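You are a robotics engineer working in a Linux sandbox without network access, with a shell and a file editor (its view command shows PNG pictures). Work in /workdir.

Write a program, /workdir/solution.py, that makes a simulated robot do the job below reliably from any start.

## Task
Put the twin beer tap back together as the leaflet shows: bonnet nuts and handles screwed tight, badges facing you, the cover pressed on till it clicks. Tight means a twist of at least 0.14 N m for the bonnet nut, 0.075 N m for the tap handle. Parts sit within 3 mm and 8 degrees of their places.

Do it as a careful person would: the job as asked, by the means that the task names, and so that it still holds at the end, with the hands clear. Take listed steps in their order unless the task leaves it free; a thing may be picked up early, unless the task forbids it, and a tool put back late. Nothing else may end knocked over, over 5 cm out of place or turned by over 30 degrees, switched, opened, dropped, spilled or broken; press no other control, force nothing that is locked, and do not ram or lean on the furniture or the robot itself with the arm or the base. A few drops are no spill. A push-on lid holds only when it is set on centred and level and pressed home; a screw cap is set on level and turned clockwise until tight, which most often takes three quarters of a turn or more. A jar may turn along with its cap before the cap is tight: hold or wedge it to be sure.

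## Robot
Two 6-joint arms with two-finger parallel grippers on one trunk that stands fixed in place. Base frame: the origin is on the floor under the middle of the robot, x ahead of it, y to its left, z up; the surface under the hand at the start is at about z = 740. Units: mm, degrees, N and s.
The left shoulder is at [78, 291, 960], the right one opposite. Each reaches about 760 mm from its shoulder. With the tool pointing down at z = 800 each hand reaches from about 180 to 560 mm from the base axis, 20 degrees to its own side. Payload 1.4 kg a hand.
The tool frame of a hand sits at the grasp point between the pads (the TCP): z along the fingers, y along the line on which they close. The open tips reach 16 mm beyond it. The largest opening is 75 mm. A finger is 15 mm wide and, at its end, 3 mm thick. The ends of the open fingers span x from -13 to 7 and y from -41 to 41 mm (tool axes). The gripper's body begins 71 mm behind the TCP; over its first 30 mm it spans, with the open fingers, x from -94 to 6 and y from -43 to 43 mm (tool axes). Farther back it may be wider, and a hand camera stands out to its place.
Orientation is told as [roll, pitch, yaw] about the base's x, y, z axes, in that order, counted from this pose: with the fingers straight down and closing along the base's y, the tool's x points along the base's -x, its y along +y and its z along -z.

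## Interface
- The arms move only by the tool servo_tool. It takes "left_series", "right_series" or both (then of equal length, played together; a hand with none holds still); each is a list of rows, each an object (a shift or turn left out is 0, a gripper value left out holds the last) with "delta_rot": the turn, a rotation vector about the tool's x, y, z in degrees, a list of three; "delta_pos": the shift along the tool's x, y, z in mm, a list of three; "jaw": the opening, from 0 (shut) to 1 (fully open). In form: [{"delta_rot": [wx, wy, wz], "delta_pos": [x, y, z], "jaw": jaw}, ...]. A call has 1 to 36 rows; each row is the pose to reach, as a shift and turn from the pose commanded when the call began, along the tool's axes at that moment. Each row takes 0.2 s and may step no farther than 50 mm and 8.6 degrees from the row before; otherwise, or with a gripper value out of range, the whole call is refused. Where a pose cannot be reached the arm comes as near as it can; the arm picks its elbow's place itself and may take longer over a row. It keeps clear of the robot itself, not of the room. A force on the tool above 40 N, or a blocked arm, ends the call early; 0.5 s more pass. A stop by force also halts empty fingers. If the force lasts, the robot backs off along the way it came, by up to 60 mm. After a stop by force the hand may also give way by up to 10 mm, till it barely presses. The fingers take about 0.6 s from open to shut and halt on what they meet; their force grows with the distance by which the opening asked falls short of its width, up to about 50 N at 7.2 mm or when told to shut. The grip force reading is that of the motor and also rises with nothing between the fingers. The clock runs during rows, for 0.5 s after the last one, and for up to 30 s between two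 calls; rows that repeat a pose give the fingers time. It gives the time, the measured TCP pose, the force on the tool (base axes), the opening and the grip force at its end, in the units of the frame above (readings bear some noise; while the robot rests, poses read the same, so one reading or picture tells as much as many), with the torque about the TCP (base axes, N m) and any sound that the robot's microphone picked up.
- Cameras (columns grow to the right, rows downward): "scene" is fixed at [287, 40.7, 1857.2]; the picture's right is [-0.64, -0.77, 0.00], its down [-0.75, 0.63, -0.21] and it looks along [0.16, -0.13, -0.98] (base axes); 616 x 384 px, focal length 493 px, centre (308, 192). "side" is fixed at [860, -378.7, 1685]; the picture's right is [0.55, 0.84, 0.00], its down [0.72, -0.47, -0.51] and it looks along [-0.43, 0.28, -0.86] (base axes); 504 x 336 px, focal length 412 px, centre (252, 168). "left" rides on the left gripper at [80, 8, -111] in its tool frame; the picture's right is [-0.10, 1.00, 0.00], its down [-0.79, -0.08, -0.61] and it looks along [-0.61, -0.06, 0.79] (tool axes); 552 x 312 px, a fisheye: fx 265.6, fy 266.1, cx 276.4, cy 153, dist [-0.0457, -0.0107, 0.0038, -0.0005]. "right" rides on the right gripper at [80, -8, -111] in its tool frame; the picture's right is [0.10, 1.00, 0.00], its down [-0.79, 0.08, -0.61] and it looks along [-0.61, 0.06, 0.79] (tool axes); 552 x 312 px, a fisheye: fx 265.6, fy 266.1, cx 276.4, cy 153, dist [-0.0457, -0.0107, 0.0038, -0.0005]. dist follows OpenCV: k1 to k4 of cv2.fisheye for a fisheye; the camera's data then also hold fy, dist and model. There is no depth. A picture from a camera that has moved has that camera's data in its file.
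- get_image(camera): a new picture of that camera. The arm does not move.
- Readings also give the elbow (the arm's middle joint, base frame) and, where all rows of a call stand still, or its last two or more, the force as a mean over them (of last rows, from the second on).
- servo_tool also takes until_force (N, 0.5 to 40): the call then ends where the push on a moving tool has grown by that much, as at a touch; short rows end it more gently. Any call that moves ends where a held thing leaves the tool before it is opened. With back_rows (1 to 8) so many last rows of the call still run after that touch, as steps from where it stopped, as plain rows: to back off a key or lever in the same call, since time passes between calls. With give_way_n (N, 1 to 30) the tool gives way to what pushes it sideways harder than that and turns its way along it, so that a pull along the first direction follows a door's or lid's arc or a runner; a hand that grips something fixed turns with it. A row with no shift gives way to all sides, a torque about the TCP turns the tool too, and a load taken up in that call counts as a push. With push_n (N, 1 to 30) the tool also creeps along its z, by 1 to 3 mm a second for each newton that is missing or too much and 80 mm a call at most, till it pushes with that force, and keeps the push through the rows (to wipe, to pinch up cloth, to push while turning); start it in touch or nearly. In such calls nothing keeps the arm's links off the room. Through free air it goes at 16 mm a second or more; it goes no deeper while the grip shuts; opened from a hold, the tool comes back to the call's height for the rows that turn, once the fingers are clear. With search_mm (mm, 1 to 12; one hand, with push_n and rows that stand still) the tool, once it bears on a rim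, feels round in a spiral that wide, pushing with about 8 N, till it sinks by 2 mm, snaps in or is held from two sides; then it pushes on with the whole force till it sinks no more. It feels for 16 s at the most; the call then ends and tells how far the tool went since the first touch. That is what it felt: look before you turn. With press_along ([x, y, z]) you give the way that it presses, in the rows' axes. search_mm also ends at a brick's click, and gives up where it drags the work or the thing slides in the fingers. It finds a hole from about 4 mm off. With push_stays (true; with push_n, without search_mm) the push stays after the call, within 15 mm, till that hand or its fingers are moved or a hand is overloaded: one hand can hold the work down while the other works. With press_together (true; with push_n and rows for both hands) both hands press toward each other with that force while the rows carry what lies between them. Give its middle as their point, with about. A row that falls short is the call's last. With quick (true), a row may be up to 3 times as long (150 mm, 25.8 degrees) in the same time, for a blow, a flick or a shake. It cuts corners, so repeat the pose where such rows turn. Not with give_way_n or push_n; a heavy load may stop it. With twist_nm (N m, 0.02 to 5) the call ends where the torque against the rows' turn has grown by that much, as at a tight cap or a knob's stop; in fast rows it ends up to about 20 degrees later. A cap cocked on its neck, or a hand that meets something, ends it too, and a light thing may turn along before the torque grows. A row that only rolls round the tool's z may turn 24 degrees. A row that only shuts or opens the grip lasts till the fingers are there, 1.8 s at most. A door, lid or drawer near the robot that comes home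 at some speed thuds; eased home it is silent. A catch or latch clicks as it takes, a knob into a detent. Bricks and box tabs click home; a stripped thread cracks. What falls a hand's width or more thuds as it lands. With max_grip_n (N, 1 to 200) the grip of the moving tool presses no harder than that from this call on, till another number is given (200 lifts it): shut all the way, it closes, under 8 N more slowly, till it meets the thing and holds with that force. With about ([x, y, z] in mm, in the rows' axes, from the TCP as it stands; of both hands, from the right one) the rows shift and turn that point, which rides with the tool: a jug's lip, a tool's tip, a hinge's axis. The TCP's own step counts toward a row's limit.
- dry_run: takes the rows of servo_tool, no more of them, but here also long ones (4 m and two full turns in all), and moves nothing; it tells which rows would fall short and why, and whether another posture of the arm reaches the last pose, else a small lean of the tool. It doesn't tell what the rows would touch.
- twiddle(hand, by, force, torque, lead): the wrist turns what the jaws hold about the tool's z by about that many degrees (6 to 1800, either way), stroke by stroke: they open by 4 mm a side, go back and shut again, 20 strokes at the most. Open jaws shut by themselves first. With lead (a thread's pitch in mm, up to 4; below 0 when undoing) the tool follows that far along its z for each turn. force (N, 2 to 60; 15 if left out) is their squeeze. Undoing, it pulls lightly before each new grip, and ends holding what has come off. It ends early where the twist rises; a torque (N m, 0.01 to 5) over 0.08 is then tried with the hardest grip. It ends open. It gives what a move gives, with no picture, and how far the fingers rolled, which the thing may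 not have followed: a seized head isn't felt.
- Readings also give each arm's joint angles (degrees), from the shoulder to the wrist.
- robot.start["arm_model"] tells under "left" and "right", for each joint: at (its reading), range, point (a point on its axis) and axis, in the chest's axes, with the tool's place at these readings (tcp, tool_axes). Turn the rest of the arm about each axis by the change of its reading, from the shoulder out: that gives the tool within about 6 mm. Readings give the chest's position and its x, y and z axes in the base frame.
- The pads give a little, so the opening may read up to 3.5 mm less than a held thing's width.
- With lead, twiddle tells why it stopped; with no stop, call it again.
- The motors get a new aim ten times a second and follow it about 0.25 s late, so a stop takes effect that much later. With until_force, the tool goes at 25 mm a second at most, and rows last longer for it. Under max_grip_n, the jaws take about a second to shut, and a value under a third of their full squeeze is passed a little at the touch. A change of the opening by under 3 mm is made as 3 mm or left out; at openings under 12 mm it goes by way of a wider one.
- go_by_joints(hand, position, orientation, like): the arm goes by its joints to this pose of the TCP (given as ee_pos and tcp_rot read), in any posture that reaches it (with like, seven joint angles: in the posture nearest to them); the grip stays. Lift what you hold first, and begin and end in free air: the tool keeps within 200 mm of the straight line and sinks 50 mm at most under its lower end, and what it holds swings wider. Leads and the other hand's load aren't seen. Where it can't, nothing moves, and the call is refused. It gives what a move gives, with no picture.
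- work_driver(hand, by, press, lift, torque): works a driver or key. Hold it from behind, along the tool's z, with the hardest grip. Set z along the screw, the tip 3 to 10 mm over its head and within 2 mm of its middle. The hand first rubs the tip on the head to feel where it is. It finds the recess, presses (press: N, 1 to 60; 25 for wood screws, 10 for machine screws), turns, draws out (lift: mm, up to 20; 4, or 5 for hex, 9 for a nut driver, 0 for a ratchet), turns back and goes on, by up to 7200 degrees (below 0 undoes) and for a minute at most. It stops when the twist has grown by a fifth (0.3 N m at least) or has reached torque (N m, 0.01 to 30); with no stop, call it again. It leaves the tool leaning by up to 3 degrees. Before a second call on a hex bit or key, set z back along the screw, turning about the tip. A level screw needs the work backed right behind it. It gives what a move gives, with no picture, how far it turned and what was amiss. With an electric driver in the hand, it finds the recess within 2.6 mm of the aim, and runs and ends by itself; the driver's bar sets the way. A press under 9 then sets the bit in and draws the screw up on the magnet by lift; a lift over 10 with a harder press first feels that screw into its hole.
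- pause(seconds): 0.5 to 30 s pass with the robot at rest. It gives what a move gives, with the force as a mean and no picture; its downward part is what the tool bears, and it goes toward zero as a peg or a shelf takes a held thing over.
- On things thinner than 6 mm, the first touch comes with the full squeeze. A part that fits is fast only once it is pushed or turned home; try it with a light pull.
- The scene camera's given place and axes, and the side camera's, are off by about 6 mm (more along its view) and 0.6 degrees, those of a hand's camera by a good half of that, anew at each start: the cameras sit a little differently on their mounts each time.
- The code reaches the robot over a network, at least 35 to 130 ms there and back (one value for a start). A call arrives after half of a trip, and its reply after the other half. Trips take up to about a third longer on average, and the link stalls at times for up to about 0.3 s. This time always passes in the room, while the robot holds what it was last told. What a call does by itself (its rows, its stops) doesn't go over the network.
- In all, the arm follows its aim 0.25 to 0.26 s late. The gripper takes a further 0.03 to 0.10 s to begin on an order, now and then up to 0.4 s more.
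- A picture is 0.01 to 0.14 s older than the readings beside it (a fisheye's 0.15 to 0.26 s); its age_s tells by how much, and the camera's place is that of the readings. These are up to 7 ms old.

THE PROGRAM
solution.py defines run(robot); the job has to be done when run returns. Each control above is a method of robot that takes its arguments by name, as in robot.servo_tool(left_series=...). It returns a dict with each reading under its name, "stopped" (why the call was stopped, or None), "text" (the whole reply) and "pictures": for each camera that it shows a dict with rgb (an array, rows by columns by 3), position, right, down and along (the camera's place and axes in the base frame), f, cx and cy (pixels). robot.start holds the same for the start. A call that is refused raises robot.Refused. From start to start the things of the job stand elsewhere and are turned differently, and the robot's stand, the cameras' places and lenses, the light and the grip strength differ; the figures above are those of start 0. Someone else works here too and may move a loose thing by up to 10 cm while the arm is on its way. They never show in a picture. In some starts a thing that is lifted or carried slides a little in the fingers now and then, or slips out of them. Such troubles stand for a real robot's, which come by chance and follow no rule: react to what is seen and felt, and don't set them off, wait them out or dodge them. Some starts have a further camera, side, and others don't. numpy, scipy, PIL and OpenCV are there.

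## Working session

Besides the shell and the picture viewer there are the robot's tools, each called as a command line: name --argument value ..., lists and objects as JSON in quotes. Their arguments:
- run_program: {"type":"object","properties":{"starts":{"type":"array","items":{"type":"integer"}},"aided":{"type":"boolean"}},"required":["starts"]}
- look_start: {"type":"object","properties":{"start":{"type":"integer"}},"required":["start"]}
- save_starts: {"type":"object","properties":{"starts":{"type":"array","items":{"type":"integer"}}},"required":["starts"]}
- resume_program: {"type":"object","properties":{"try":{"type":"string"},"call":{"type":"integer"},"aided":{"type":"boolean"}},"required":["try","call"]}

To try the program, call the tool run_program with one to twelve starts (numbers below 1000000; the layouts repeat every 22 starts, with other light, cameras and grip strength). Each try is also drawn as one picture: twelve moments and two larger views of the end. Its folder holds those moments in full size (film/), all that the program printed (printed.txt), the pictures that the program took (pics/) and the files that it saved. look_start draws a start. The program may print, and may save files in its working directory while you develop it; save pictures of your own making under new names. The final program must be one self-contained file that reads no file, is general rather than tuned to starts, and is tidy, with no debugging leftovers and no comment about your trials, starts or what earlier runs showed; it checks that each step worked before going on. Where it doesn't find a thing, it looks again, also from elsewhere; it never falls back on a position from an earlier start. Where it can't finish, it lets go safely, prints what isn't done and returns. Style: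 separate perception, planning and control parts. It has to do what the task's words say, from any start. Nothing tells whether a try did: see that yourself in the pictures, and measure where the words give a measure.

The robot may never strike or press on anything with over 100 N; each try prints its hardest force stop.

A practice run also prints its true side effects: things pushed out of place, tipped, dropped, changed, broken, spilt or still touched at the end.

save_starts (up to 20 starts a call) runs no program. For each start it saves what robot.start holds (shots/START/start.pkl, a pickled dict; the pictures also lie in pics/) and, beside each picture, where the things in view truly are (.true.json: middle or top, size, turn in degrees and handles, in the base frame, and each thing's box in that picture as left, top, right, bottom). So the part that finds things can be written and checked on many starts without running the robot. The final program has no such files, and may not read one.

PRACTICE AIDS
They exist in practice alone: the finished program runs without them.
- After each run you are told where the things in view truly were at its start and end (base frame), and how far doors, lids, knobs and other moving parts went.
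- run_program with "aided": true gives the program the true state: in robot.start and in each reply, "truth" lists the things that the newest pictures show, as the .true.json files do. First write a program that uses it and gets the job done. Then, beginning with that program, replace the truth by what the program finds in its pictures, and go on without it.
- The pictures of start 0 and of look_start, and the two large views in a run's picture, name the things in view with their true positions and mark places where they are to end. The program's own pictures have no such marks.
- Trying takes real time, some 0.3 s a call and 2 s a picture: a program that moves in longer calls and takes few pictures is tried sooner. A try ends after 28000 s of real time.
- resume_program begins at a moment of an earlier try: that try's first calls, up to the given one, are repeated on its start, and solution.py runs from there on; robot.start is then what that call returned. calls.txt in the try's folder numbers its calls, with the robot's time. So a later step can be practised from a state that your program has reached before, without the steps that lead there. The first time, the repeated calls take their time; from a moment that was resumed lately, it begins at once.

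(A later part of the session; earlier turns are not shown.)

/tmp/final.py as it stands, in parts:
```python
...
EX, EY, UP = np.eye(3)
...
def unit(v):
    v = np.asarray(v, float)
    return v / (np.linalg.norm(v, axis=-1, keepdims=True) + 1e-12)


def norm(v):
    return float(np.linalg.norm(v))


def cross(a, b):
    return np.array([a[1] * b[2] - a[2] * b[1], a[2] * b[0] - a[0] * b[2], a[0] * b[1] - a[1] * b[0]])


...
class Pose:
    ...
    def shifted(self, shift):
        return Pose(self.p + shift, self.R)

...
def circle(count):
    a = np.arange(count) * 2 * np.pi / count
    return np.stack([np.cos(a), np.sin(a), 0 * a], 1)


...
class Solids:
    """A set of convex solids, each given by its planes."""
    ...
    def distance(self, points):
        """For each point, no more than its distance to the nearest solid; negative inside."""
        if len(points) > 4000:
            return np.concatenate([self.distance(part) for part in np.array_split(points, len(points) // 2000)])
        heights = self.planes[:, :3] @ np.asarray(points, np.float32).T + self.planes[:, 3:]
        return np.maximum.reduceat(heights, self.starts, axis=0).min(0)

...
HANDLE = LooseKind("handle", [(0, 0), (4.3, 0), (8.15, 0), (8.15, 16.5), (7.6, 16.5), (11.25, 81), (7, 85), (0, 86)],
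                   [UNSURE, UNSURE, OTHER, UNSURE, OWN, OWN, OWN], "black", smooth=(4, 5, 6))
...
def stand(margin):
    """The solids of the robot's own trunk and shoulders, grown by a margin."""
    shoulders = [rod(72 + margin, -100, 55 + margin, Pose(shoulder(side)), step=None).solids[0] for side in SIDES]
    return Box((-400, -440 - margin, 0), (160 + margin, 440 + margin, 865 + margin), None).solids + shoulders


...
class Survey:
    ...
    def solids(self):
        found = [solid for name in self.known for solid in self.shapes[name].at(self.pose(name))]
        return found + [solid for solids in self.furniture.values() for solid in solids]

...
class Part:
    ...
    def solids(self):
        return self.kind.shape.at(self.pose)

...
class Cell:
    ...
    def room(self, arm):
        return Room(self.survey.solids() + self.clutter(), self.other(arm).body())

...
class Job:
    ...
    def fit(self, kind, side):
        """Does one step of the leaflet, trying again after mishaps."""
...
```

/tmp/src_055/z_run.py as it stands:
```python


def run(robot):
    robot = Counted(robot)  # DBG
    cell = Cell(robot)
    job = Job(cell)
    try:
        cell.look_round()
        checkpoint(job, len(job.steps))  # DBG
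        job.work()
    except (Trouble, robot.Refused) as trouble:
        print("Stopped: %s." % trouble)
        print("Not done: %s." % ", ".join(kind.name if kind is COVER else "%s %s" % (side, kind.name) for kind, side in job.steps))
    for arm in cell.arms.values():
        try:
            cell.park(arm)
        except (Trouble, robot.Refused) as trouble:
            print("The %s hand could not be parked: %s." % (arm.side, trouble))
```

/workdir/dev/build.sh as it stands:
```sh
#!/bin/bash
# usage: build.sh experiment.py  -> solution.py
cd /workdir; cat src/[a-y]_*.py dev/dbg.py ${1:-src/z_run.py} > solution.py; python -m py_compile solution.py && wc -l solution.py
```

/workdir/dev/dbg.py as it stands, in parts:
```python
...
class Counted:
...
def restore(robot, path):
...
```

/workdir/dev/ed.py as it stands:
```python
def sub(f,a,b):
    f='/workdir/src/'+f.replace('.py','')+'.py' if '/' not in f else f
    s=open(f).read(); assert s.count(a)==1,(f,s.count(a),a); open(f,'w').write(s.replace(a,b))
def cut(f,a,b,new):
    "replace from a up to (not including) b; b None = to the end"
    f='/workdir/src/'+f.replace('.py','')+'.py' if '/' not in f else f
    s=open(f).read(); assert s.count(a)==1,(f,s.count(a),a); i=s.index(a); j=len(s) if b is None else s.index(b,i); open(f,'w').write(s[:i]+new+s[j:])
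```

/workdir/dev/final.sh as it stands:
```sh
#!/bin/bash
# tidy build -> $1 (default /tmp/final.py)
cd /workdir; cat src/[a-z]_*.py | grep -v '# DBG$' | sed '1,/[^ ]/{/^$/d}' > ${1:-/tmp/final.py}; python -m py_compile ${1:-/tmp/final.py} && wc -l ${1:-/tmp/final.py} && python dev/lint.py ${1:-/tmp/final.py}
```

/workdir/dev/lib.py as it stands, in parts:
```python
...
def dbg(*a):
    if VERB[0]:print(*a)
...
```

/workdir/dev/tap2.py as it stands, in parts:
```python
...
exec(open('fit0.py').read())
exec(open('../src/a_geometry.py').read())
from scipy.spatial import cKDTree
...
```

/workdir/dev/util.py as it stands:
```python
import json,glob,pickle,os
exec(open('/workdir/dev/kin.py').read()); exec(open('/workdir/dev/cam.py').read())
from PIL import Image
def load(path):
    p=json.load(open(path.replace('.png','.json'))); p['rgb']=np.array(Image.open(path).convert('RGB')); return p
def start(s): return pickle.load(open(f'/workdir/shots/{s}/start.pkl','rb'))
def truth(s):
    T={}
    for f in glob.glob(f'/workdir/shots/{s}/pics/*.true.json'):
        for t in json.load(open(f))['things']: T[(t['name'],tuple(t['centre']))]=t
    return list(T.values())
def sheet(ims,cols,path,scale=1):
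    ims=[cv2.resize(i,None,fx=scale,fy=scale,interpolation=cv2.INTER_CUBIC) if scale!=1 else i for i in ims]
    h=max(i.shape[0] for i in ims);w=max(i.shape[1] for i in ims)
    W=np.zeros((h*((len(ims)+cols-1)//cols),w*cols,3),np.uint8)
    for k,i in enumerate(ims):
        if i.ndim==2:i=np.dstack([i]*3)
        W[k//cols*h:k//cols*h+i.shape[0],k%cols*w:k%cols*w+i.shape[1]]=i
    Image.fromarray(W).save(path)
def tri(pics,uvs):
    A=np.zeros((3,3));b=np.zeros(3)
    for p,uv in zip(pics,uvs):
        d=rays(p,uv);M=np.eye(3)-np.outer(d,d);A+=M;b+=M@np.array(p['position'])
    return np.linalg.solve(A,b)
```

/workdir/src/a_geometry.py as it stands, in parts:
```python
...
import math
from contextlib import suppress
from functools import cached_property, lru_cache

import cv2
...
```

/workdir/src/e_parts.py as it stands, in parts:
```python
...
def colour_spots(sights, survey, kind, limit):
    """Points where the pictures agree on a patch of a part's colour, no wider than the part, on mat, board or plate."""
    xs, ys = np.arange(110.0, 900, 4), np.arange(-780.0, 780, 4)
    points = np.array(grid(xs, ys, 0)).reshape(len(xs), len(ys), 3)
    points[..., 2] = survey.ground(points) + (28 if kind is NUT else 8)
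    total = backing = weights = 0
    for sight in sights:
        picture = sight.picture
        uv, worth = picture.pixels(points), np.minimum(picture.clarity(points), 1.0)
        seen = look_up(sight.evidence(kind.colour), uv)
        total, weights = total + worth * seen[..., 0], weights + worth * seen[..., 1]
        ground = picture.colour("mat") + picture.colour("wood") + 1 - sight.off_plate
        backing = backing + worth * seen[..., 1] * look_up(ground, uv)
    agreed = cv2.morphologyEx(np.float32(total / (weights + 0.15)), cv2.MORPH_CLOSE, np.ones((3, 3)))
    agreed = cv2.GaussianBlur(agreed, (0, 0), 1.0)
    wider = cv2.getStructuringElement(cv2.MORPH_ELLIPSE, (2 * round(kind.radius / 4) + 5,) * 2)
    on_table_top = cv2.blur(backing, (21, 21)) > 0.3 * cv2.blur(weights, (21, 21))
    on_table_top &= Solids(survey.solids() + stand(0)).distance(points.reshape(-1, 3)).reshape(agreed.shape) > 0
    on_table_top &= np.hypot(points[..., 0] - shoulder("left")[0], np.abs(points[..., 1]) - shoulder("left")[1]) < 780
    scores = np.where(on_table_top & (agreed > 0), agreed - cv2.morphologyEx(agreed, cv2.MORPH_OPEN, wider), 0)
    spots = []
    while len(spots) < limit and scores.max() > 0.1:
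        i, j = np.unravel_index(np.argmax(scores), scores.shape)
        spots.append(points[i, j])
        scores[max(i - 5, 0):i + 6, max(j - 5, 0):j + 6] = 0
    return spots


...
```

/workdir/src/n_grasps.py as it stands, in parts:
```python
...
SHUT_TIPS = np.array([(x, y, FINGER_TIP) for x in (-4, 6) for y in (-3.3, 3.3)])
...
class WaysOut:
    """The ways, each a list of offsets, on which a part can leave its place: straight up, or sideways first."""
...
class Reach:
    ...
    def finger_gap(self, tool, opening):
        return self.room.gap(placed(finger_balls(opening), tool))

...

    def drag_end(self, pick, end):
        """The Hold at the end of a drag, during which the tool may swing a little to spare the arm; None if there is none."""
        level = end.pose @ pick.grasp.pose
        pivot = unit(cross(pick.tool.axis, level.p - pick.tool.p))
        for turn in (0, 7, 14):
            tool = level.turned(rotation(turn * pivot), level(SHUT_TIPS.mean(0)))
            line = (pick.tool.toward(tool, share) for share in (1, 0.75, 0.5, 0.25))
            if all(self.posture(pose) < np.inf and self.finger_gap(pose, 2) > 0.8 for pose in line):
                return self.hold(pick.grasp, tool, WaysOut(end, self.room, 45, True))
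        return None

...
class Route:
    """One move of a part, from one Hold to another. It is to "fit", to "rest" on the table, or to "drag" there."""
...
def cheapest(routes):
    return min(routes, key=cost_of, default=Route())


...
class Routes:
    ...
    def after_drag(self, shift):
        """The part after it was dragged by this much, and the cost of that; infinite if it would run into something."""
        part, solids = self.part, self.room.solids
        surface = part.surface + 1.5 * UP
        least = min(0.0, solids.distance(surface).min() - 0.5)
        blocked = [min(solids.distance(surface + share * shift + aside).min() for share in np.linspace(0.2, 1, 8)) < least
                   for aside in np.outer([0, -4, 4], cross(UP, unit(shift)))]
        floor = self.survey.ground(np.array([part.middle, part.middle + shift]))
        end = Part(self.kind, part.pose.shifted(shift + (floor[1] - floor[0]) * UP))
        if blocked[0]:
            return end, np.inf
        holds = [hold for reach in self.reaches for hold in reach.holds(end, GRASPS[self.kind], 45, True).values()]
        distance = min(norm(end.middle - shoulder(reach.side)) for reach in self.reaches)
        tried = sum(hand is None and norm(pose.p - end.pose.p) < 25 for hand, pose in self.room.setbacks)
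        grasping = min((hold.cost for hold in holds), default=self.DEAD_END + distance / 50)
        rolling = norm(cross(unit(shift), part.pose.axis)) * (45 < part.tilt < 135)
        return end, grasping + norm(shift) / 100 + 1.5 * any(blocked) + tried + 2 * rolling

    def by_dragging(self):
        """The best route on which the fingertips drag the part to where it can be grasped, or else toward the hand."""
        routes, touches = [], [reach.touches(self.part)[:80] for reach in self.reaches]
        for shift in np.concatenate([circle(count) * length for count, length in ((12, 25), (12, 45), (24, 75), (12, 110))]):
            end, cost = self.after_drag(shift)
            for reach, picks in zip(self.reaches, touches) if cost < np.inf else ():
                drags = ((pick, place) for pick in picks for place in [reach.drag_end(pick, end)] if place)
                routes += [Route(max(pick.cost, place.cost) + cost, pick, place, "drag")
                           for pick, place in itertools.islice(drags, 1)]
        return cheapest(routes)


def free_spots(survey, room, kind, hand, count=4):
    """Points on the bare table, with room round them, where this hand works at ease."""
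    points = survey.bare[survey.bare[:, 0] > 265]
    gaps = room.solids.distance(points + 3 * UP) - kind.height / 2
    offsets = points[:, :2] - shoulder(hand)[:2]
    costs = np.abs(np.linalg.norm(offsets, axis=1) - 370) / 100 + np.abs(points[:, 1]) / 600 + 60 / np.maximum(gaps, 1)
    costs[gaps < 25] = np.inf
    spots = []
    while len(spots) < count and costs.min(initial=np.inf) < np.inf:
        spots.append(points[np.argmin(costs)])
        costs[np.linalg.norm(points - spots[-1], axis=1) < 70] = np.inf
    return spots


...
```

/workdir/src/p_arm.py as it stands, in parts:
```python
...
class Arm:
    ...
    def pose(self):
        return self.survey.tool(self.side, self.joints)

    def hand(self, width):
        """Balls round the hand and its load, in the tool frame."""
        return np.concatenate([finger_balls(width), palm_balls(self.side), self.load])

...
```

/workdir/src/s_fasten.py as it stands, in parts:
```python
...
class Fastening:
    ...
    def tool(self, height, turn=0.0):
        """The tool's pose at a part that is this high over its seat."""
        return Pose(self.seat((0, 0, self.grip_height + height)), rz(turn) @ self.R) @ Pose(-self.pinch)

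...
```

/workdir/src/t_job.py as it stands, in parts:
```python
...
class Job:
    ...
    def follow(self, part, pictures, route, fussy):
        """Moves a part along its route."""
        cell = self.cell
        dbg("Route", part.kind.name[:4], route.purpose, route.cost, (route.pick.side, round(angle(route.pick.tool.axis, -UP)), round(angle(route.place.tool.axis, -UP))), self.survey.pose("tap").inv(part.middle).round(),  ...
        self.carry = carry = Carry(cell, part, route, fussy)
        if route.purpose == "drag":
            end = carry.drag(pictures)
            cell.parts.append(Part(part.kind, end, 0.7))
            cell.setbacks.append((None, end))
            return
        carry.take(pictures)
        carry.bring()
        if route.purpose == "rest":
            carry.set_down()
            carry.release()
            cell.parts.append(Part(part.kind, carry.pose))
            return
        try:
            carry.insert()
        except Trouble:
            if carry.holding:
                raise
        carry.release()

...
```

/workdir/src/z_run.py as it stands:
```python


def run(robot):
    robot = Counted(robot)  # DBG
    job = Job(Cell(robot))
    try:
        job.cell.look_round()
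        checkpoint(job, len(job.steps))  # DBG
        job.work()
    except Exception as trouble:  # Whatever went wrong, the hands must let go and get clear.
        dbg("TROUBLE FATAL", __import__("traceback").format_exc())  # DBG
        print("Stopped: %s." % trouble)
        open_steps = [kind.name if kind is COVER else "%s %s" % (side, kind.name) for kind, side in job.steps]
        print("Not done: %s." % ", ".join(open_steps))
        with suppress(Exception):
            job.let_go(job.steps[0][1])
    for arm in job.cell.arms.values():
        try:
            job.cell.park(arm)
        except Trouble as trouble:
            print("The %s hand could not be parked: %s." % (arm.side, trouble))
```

```bash
cd /workdir && cp -r src /tmp/src_081 && cat > /tmp/e7.py <<'EOF'
from ed import *
sub('e_parts', "Solids(survey.solids() + stand(0)).distance(points.reshape(-1, 3))", "Solids(survey.solids() + stand(12)).distance(points.reshape(-1, 3))")
sub('n_grasps', '''    def drag_end(self, pick, end):
''', '''    def rake(self, touch, part, way):
        """Like this touch, but with the fingertips behind a part that is to go this way; None if there is no room."""
        behind = (touch.tool(SHUT_TIPS) @ way).max() - (part.surface @ way).min() + 1
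        grasp = copy(touch.grasp)
        grasp.pose = part.pose.inv @ touch.tool.shifted(-behind * way)
        hold = self.hold(grasp, part.pose @ grasp.pose, WaysOut(part, self.room, 45, True))
        return hold if hold and self.finger_gap(hold.tool.shifted(-5 * UP), 2) > 0.5 else None

    def drag_end(self, pick, end):
''')
sub('n_grasps', """        rolling = norm(cross(unit(shift), part.pose.axis)) * (45 < part.tilt < 135)
        return end, grasping + norm(shift) / 100 + 1.5 * any(blocked) + tried + 2 * rolling
""", """        return end, grasping + norm(shift) / 100 + 1.5 * any(blocked) + tried
""")
cut('n_grasps', '    def by_dragging(self):', '\n\ndef free_spots', '''    def by_dragging(self):
        """The best route on which the fingertips drag the part to where it can be grasped, or else toward the hand.

        They slip off a short part that lies on its side, so such a one is rather raked along from behind.
        """
        part, lying = self.part, 45 < self.part.tilt < 135
        short = lying and self.kind is not HANDLE
        routes, touches = [], [reach.touches(part)[:80] for reach in self.reaches]
        for shift in np.concatenate([circle(count) * length for count, length in ((12, 25), (12, 45), (24, 75), (12, 110))]):
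            end, cost = self.after_drag(shift)
            rolling = lying * norm(cross(unit(shift), part.pose.axis))
            for reach, on_top in zip(self.reaches, touches) if cost < np.inf else ():
                rakes = filter(None, (reach.rake(touch, part, unit(shift)) for touch in on_top if short))
                for picks, slipping in ((rakes, 0.5 * rolling), (on_top, 2 * rolling + 3 * short)):
                    drags = ((pick, place) for pick in picks for place in [reach.drag_end(pick, end)] if place)
                    routes += [Route(max(pick.cost, place.cost) + cost + slipping, pick, place, "drag")
                               for pick, place in itertools.islice(drags, 1)]
        return cheapest(routes)
''')
sub('a_geometry', "from contextlib import suppress\n", "from contextlib import suppress\nfrom copy import copy\n")
sub('t_job', """            cell.setbacks.append((None, end))
            return
""", """            cell.setbacks.append((None, end))
            self.lost_at = (part.pose.p + end.p) / 2
            return
""")
EOF
dev/py /tmp/e7.py; sed -n '/def by_dragging/,/^def free_spots/p' src/n_grasps.py | tail -8; grep -n "CHECKPOINT" runs/081_start89/log.txt | sed -n 6,8p;  grep -n "CHECKPOINT" runs/081_start106/log.txt | sed -n 6,8p; grep -n "def job_at" -A14 dev/lib.py; sed -i "s#077_start70/cp_4#081_start98/cp_12#" dev/x_res.py; cat > dev/x_res.py <<'EOF'


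def run(robot):
    robot = Counted(robot)
    J = restore(robot, '081_start98/cp_12.pkl')
    J.steps, rest = J.steps[:2], J.steps[2:]
    while J.steps:
        dbg("STEP", J.steps[0][0].name, J.steps[0][1])
        J.fit(*J.steps.pop(0))
EOF
dev/build.sh dev/x_res.py
```

```text
                for picks, slipping in ((rakes, 0.5 * rolling), (on_top, 2 * rolling + 3 * short)):
                    drags = ((pick, place) for pick in picks for place in [reach.drag_end(pick, end)] if place)
                    routes += [Route(max(pick.cost, place.cost) + cost + slipping, pick, place, "drag")
                               for pick, place in itertools.islice(drags, 1)]
        return cheapest(routes)


def free_spots(survey, room, kind, hand, count=4):
378:CHECKPOINT 8 call 195 real 281 cpu 51 rss 454
500:CHECKPOINT 7 call 253 real 372 cpu 74 rss 454
737:CHECKPOINT 6 call 398 real 603 cpu 140 rss 454
430:CHECKPOINT 8 call 222 real 300 cpu 53 rss 452
543:CHECKPOINT 7 call 274 real 384 cpu 76 rss 452
759:CHECKPOINT 6 call 394 real 540 cpu 116 rss 452
62:def job_at(path):
63-    import re
64-    return restore(_R(int(re.search(r'start(\d+)',path).group(1))%22),path)
65-def replay(J,run,numbers):
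66-    """the run's own pictures, placed by the job's survey"""
67-    C=J.cell;S=C.survey;d=C.robot.start;gm={k:reading(d,k).inv@Picture(k,d['pictures'][k]).given for k in SIDES};out=[]
68-    for f in sorted(glob.glob('/workdir/runs/%s/pics/*.png'%run),key=lambda x:int(os.path.basename(x).split('_')[0])):
69-        no=int(os.path.basename(f).split('_')[0]);n=f[:-4].split('_')[-1]
70-        if no in numbers:
71-            p=Picture(n,load(f));p.no=no
72-            if n in SIDES: p.joints=inverse(p.given@gm[n].inv,n);p.width=20;S.moved(n,p.joints)
73-            S.place(p)
74-            if n in SIDES: blank(p,20)
75-            p.cover_solids(Solids(stand(0)));S.improve(p,S.known,C.clutter());out.append(p)
76-    return out
3056 solution.py
```

resume_program --try "081_start98" --call 123

```text
start 98: the program crashed; ended at 454 s after 174 calls; force stops 0; side effects: none; picture: runs/082_start98/film.png
truly, at the start (base frame, mm): seat ring middle [511.0, 61.0, 749.0], turned 62.0 degrees; ball lever middle [626.0, 319.0, 788.0], turned -76.0 degrees; friction ring middle [413.0, 117.0, 744.0], turned 10.0 degrees; beer badge middle [644.0, 246.0, 783.0], turned -76.0 degrees; seat ring middle [459.0, 12.0, 746.0], turned -42.0 degrees; ball lever middle [440.0, -208.0, 788.0], turned -101.0 degrees; friction ring middle [680.0, -336.0, 744.0], turned -27.0 degrees; water badge middle [454.0, -134.0, 783.0], turned -101.0 degrees; bonnet nut middle [320.0, 362.0, 757.0], turned 176.0 degrees; tap handle middle [565.0, 324.0, 761.0], turned 149.0 degrees; bonnet nut middle [518.0, -439.0, 757.0], turned 35.0 degrees; tap handle middle [423.0, -35.0, 751.0], turned -108.0 degrees; manifold cover middle [282.0, 79.0, 747.0], turned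 -115.0 degrees; parts board middle [401.0, -200.0, 759.0], turned -101.0 degrees; parts board middle [587.0, 309.0, 759.0], turned -76.0 degrees
truly, at the end (base frame, mm): seat ring middle [511.0, 61.0, 749.0], turned 62.0 degrees; ball lever middle [626.0, 319.0, 788.0], turned -76.0 degrees; friction ring middle [413.0, 117.0, 744.0], turned 10.0 degrees; beer badge middle [644.0, 246.0, 783.0], turned -76.0 degrees; seat ring middle [507.0, 110.0, 839.0], turned -31.0 degrees; ball lever middle [440.0, -208.0, 788.0], turned -101.0 degrees; friction ring middle [680.0, -336.0, 744.0], turned -27.0 degrees; water badge middle [454.0, -134.0, 783.0], turned -101.0 degrees; bonnet nut middle [320.0, 362.0, 757.0], turned 176.0 degrees; tap handle middle [565.0, 324.0, 761.0], turned 149.0 degrees; bonnet nut middle [518.0, -439.0, 757.0], turned 35.0 degrees; tap handle middle [423.0, -35.0, 751.0], turned -108.0 degrees; manifold cover middle [582.0, 40.0, 843.0], turned -158.0 degrees; parts board middle [401.0, -200.0, 759.0], turned -101.0 degrees; parts board middle [587.0, 309.0, 759.0], turned -76.0 degrees
Traceback (most recent call last):
  File "solution.py", line 3056, in run
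    J.fit(*J.steps.pop(0))
    ~~~~~^^^^^^^^^^^^^^^^^
  File "solution.py", line 2951, in fit
    on_seat = on_seat or self.move_part(kind, side, moves <= mishaps // 3, mishaps < 4)
                         ~~~~~~~~~~~~~~^^^^^^^^^^^^^^^^^^^^^^^^^^^^^^^^^^^^^^^^^^^^^^^^
  File "solution.py", line 2871, in move_part
    part, pictures = (self.askew, []) if self.askew else cell.find(kind, side, wanted, self.lost_at)
                                                         ~~~~~~~~~^^^^^^^^^^^^^^^^^^^^^^^^^^^^^^^^^^
  File "solution.py", line 2387, in find
    raise Hopeless("no %s could be found" % kind.name)
<run_path>.Hopeless: no seat ring could be found
```

```bash
cd /workdir && grep -E "^(STEP|TROUBLE|Route|inspect|stock)" runs/082_start98/log.txt | cut -c1-330 | head -40
```

```text
STEP seat ring left
inspect seat ring [463.93, 13.5, 745.87] 0.92 0.89
Route seat fit 1.0 ('left', 31, 30) [-123.0, -27.0, 6.0] 1
STEP seat ring right
stock [('hand', 428, -34, 750, 0.83), ('bonn', 523, -438, 757, 0.9), ('bonn', 325, 363, 757, 0.89), ('fric', 419, 120, 746, 0.88), ('fric', 687, -336, 744, 0.83), ('hand', 577, 329, 750, 0.71), ('bonn', 589, 311, 764, 0.58), ('seat', 162, -386, 748, 0.66), ('bonn', 562, 322, 764, 0.6), ('seat', 162, -288, 748, 0.64), ('ball', 44
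stock [('hand', 428, -34, 750, 0.83), ('bonn', 523, -438, 757, 0.9), ('bonn', 325, 363, 757, 0.89), ('fric', 419, 120, 746, 0.88), ('fric', 687, -336, 744, 0.83), ('hand', 577, 329, 750, 0.71), ('bonn', 589, 311, 764, 0.58), ('seat', 162, -386, 748, 0.66), ('bonn', 562, 322, 764, 0.6), ('seat', 162, -288, 748, 0.64), ('ball', 44
stock [('hand', 428, -34, 750, 0.83), ('bonn', 523, -438, 757, 0.9), ('bonn', 325, 363, 757, 0.89), ('fric', 419, 120, 746, 0.88), ('fric', 687, -336, 744, 0.83), ('hand', 577, 329, 750, 0.71), ('bonn', 589, 311, 764, 0.58), ('seat', 162, -386, 748, 0.66), ('bonn', 562, 322, 764, 0.6), ('seat', 162, -288, 748, 0.64), ('ball', 44
stock [('hand', 428, -34, 750, 0.83), ('bonn', 523, -438, 757, 0.9), ('bonn', 325, 363, 757, 0.89), ('fric', 419, 120, 746, 0.88), ('fric', 687, -336, 744, 0.83), ('hand', 577, 329, 750, 0.71), ('bonn', 589, 311, 764, 0.58), ('seat', 162, -386, 748, 0.66), ('bonn', 562, 322, 764, 0.6), ('seat', 162, -288, 748, 0.64), ('ball', 44
stock [('hand', 428, -34, 750, 0.83), ('bonn', 523, -438, 757, 0.9), ('bonn', 325, 363, 757, 0.89), ('fric', 419, 120, 746, 0.88), ('fric', 687, -336, 744, 0.83), ('hand', 577, 329, 750, 0.71), ('bonn', 589, 311, 764, 0.58), ('seat', 162, -386, 748, 0.66), ('bonn', 562, 322, 764, 0.6), ('seat', 162, -288, 748, 0.64), ('ball', 44
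stock [('hand', 428, -34, 750, 0.83), ('bonn', 523, -438, 757, 0.9), ('bonn', 325, 363, 757, 0.89), ('fric', 419, 120, 746, 0.88), ('fric', 687, -336, 744, 0.83), ('hand', 577, 329, 750, 0.71), ('bonn', 589, 311, 764, 0.58), ('seat', 162, -386, 748, 0.66), ('bonn', 562, 322, 764, 0.6), ('seat', 162, -288, 748, 0.64), ('ball', 44
TROUBLE seat ring right no seat ring could be found
```

```bash
cd /workdir && cat > dev/mkres.sh <<'EOF'
#!/bin/bash
# mkres.sh RUN_startN cp nsteps : builds an experiment that resumes at that checkpoint and does n steps
cd /workdir; cat > dev/x_res.py <<EOT


def run(robot):
    robot = Counted(robot)
    J = restore(robot, '$1/cp_$2.pkl')
    for _ in range($3):
        dbg("STEP", J.steps[0][0].name, J.steps[0][1])
        J.fit(*J.steps[0])
        del J.steps[0]
EOT
dev/build.sh dev/x_res.py; grep "CHECKPOINT $2 " runs/$1/log.txt
EOF
chmod +x dev/mkres.sh; dev/mkres.sh 081_start98 12 2
```

```text
3056 solution.py
CHECKPOINT 12 call 123 real 182 cpu 33 rss 459
```

resume_program --try "081_start98" --call 123

```text
start 98: the program ran to its end; ended at 418 s after 119 calls; force stops 0; side effects: none; picture: runs/083_start98/film.png
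truly, at the start (base frame, mm): seat ring middle [511.0, 61.0, 749.0], turned 62.0 degrees; ball lever middle [626.0, 319.0, 788.0], turned -76.0 degrees; friction ring middle [413.0, 117.0, 744.0], turned 10.0 degrees; beer badge middle [644.0, 246.0, 783.0], turned -76.0 degrees; seat ring middle [459.0, 12.0, 746.0], turned -42.0 degrees; ball lever middle [440.0, -208.0, 788.0], turned -101.0 degrees; friction ring middle [680.0, -336.0, 744.0], turned -27.0 degrees; water badge middle [454.0, -134.0, 783.0], turned -101.0 degrees; bonnet nut middle [320.0, 362.0, 757.0], turned 176.0 degrees; tap handle middle [565.0, 324.0, 761.0], turned 149.0 degrees; bonnet nut middle [518.0, -439.0, 757.0], turned 35.0 degrees; tap handle middle [423.0, -35.0, 751.0], turned -108.0 degrees; manifold cover middle [282.0, 79.0, 747.0], turned -115.0 degrees; parts board middle [401.0, -200.0, 759.0], turned -101.0 degrees; parts board middle [587.0, 309.0, 759.0], turned -76.0 degrees
truly, at the end (base frame, mm): seat ring middle [507.0, -30.0, 839.0], turned -34.0 degrees; ball lever middle [626.0, 319.0, 788.0], turned -76.0 degrees; friction ring middle [413.0, 117.0, 744.0], turned 10.0 degrees; beer badge middle [644.0, 246.0, 783.0], turned -76.0 degrees; seat ring middle [507.0, 110.0, 839.0], turned -33.0 degrees; ball lever middle [440.0, -208.0, 788.0], turned -101.0 degrees; friction ring middle [680.0, -336.0, 744.0], turned -27.0 degrees; water badge middle [454.0, -134.0, 783.0], turned -101.0 degrees; bonnet nut middle [320.0, 362.0, 757.0], turned 176.0 degrees; tap handle middle [565.0, 324.0, 761.0], turned 149.0 degrees; bonnet nut middle [518.0, -439.0, 757.0], turned 35.0 degrees; tap handle middle [423.0, -35.0, 751.0], turned -108.0 degrees; manifold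 cover middle [582.0, 40.0, 843.0], turned -158.0 degrees; parts board middle [401.0, -200.0, 759.0], turned -101.0 degrees; leaflet middle [848.0, -14.0, 873.0], turned -83.0 degrees; parts board middle [587.0, 309.0, 759.0], turned -76.0 degrees
```

```bash
cd /workdir && grep -E "^(STEP|TROUBLE|Route|inspect)|send . 3[0-9] " runs/083_start98/log.txt | cut -c1-150 | head -40; dev/mkres.sh 081_start89 8 2
```

```text
STEP seat ring left
inspect seat ring [515.77, 62.2, 748.91] 89.67 0.86
Route seat drag 1.79 ('right', 44, 44) [-71.0, 21.0, 9.0] 90
  send r 33 to [436.1, 52.3, 759.2] err [-1.0, -0.8, -3.2] [-0.2, 0.6, 0.5] F [3.3, 3.5, -2.4] T [-0.03, 0.06, 0.08] w 0.0 39.1  
inspect seat ring [503.59, 67.92, 748.9] 89.84 0.88
Route seat drag 1.77 ('right', 47, 47) [-84.0, 27.0, 9.0] 90
  send r 33 to [425.5, 73.1, 758.2] err [-1.3, -0.9, -2.8] [-0.4, 0.6, 0.4] F [3.2, 3.2, -3.0] T [0.04, 0.07, 0.01] w 0.0 39.8  
inspect seat ring [497.93, 73.6, 748.9] 90.03 0.86
Route seat rest 4.35 ('right', 45, 20) [-89.0, 33.0, 9.0] 90
inspect seat ring [464.1, 13.37, 745.85] 0.72 0.89
Route seat fit 1.0 ('left', 31, 30) [-123.0, -27.0, 6.0] 1
  send l 34 to [506.6, 113.3, 854.7] err [2.3, -0.8, 2.4] [-0.2, -0.8, -0.1] F [-4.9, 2.4, 1.9] T [-0.02, -0.07, -0.01] w 16.4 51.4  
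STEP seat ring right
inspect seat ring [390.06, -464.83, 749.04] 89.06 0.84
Route seat fit 2.03 ('right', 31, 60) [-196.0, -506.0, 9.0] 89
  send r 34 to [504.1, -33.9, 851.0] err [6.6, 3.6, 9.4] [1.1, -2.5, -0.2] F [-1.6, -1.2, 1.6] T [0.04, -0.11, 0.02] w 16.8 50.9  
3056 solution.py
CHECKPOINT 8 call 195 real 281 cpu 51 rss 454
```

resume_program --try "081_start89" --call 195

```text
start 89: the program ran to its end; ended at 503 s after 108 calls; force stops 0; side effects: none; picture: runs/084_start89/film.png
truly, at the start (base frame, mm): seat ring middle [370.0, -96.0, 746.0], turned 100.0 degrees; ball lever middle [509.0, 276.0, 788.0], turned -90.0 degrees; friction ring middle [570.0, 47.0, 750.0], turned -111.0 degrees; beer badge middle [509.0, 201.0, 783.0], turned -90.0 degrees; seat ring middle [390.0, -431.0, 746.0], turned -55.0 degrees; ball lever middle [448.0, -271.0, 788.0], turned -97.0 degrees; friction ring middle [481.0, -337.0, 751.0], turned 155.0 degrees; water badge middle [457.0, -197.0, 783.0], turned -97.0 degrees; bonnet nut middle [315.0, 61.0, 757.0], turned -160.0 degrees; tap handle middle [382.0, 6.0, 751.0], turned 96.0 degrees; bonnet nut middle [408.0, -184.0, 767.0], turned 87.0 degrees; tap handle middle [587.0, -322.0, 751.0], turned -73.0 degrees; manifold cover middle [241.0, 0.0, 747.0], turned 32.0 degrees; parts board middle [408.0, -266.0, 759.0], turned -97.0 degrees; parts board middle [469.0, 276.0, 759.0], turned -90.0 degrees
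truly, at the end (base frame, mm): seat ring middle [457.0, 60.0, 839.0], turned 117.0 degrees; ball lever middle [458.0, 60.0, 855.0], turned -90.0 degrees; friction ring middle [458.0, 60.0, 858.0], turned 113.0 degrees; beer badge middle [509.0, 201.0, 783.0], turned -90.0 degrees; seat ring middle [457.0, -80.0, 839.0], turned 0.0 degrees; ball lever middle [458.0, -80.0, 855.0], turned -91.0 degrees; friction ring middle [458.0, -80.0, 858.0], turned -166.0 degrees; water badge middle [456.0, -197.0, 783.0], turned -97.0 degrees; bonnet nut middle [315.0, 61.0, 757.0], turned -160.0 degrees; tap handle middle [382.0, 6.0, 751.0], turned 96.0 degrees; bonnet nut middle [408.0, -184.0, 767.0], turned 87.0 degrees; tap handle middle [587.0, -322.0, 751.0], turned -73.0 degrees; manifold cover middle [532.0, -10.0, 843.0], turned 132.0 degrees; parts board middle [408.0, -266.0, 759.0], turned -97.0 degrees; leaflet middle [779.0, -140.0, 873.0], turned -96.0 degrees; parts board middle [469.0, 276.0, 759.0], turned -90.0 degrees
```

```bash
cd /workdir && grep -E "^(STEP|TROUBLE|Route|inspect)|send . 3[0-9] " runs/084_start89/log.txt | cut -c1-150 | head -40; dev/mkres.sh 081_start106 7 1
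```

```text
STEP friction ring left
inspect friction ring [571.2, 44.7, 749.82] 0.6 0.85
Route fric drag 6.22 ('left', 52, 41) [38.0, 56.0, 10.0] 1
  send l 33 to [587.0, 129.8, 754.0] err [-1.8, -3.5, 0.4] [-1.3, 0.2, -0.0] F [7.3, -2.4, -1.1] T [-0.01, -0.01, 0.03] w 0.0 39.2  
inspect friction ring [582.64, 88.29, 750.27] 89.56 0.85
Route fric drag 4.66 ('left', 35, 35) [50.0, 100.0, 10.0] 90
  send l 33 to [578.4, 162.1, 766.3] err [-0.3, -0.0, -0.9] [0.2, 0.0, 0.5] F [-6.9, -0.3, 0.9] T [-0.03, -0.02, 0.02] w 0.0 39.3  
inspect friction ring [586.5, 107.78, 744.24] 0.16 0.86
Route fric fit 1.89 ('left', 40, 40) [54.0, 119.0, 4.0] 0
STEP friction ring right
inspect friction ring [479.79, -338.54, 752.51] 49.13 0.8
Route fric fit 1.31 ('right', 3, 50) [-52.0, -327.0, 13.0] 49
3056 solution.py
CHECKPOINT 7 call 274 real 384 cpu 76 rss 452
```

resume_program --try "081_start106" --call 274

```text
start 106: the program ran to its end; ended at 585 s after 101 calls; force stops 0; side effects: none; picture: runs/085_start106/film.png
truly, at the start (base frame, mm): seat ring middle [364.0, 112.0, 746.0], turned -4.0 degrees; ball lever middle [540.0, 143.0, 788.0], turned -82.0 degrees; friction ring middle [490.0, 10.0, 750.0], turned -169.0 degrees; beer badge middle [551.0, 69.0, 783.0], turned -82.0 degrees; seat ring middle [443.0, -195.0, 746.0], turned 146.0 degrees; ball lever middle [471.0, -399.0, 788.0], turned -61.0 degrees; friction ring middle [570.0, -217.0, 750.0], turned 154.0 degrees; water badge middle [435.0, -333.0, 783.0], turned -61.0 degrees; bonnet nut middle [429.0, -128.0, 757.0], turned -6.0 degrees; tap handle middle [393.0, 341.0, 751.0], turned 108.0 degrees; bonnet nut middle [393.0, -371.0, 767.0], turned 133.0 degrees; tap handle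 middle [479.0, -282.0, 750.0], turned 68.0 degrees; manifold cover middle [292.0, -123.0, 747.0], turned -56.0 degrees; parts board middle [500.0, 138.0, 759.0], turned -82.0 degrees; parts board middle [436.0, -418.0, 759.0], turned -61.0 degrees
truly, at the end (base frame, mm): seat ring middle [457.0, -90.0, 839.0], turned -30.0 degrees; ball lever middle [457.0, -90.0, 855.0], turned -90.0 degrees; friction ring middle [457.0, -90.0, 858.0], turned -153.0 degrees; beer badge middle [551.0, 69.0, 783.0], turned -82.0 degrees; seat ring middle [457.0, -230.0, 839.0], turned 150.0 degrees; ball lever middle [457.0, -230.0, 855.0], turned -88.0 degrees; friction ring middle [457.0, -230.0, 858.0], turned -123.0 degrees; water badge middle [434.0, -333.0, 783.0], turned -61.0 degrees; bonnet nut middle [429.0, -128.0, 757.0], turned -6.0 degrees; tap handle middle [393.0, 341.0, 751.0], turned 108.0 degrees; bonnet nut middle [393.0, -371.0, 767.0], turned 133.0 degrees; tap handle middle [479.0, -282.0, 750.0], turned 68.0 degrees; manifold cover middle [532.0, -160.0, 843.0], turned -96.0 degrees; parts board middle [436.0, -418.0, 759.0], turned -61.0 degrees; leaflet middle [726.0, -268.0, 873.0], turned -96.0 degrees; parts board middle [500.0, 138.0, 759.0], turned -82.0 degrees
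```

```bash
cd /workdir && grep -E "^(STEP|TROUBLE|Route|inspect)|send . 3[0-9] " runs/085_start106/log.txt | cut -c1-150 | head -40
```

```text
STEP friction ring right
inspect friction ring [572.55, -219.06, 749.83] 0.29 0.82
Route fric drag 7.98 ('right', 28, 19) [38.0, -57.0, 10.0] 0
  send r 33 to [592.2, -295.3, 758.4] err [-1.4, 1.3, -2.1] [0.5, 0.5, -0.0] F [1.9, 0.5, -0.6] T [-0.01, -0.02, -0.04] w 0.0 38.7  
inspect friction ring [585.2, -254.64, 750.29] 90.61 0.79
Route fric drag 3.13 ('right', 34, 21) [51.0, -93.0, 10.0] 91
  send r 33 to [580.6, -358.8, 769.5] err [1.1, 2.1, 0.2] [0.2, -0.1, -0.3] F [-2.2, 0.6, -0.7] T [0.07, 0.0, -0.02] w 0.0 38.1  
inspect friction ring [585.91, -259.48, 744.22] 0.25 0.87
Route fric rest 5.21 ('right', 15, 15) [52.0, -97.0, 4.0] 0
inspect friction ring [285.35, -0.97, 744.25] 0.25 0.89
Route fric fit 0.69 ('right', 10, 10) [-249.0, 161.0, 4.0] 0
```

```bash
cd /workdir && dev/final.sh | tail -5; dev/build.sh
```

```text
unused globals []
unused attributes []
unknown attributes ['Refused', 'as_rotvec', 'equations', 'from_matrix', 'get_image', 'pause', 'servo_tool', 'start']
unused local edges ['_eye']
long lines []
3068 solution.py
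```

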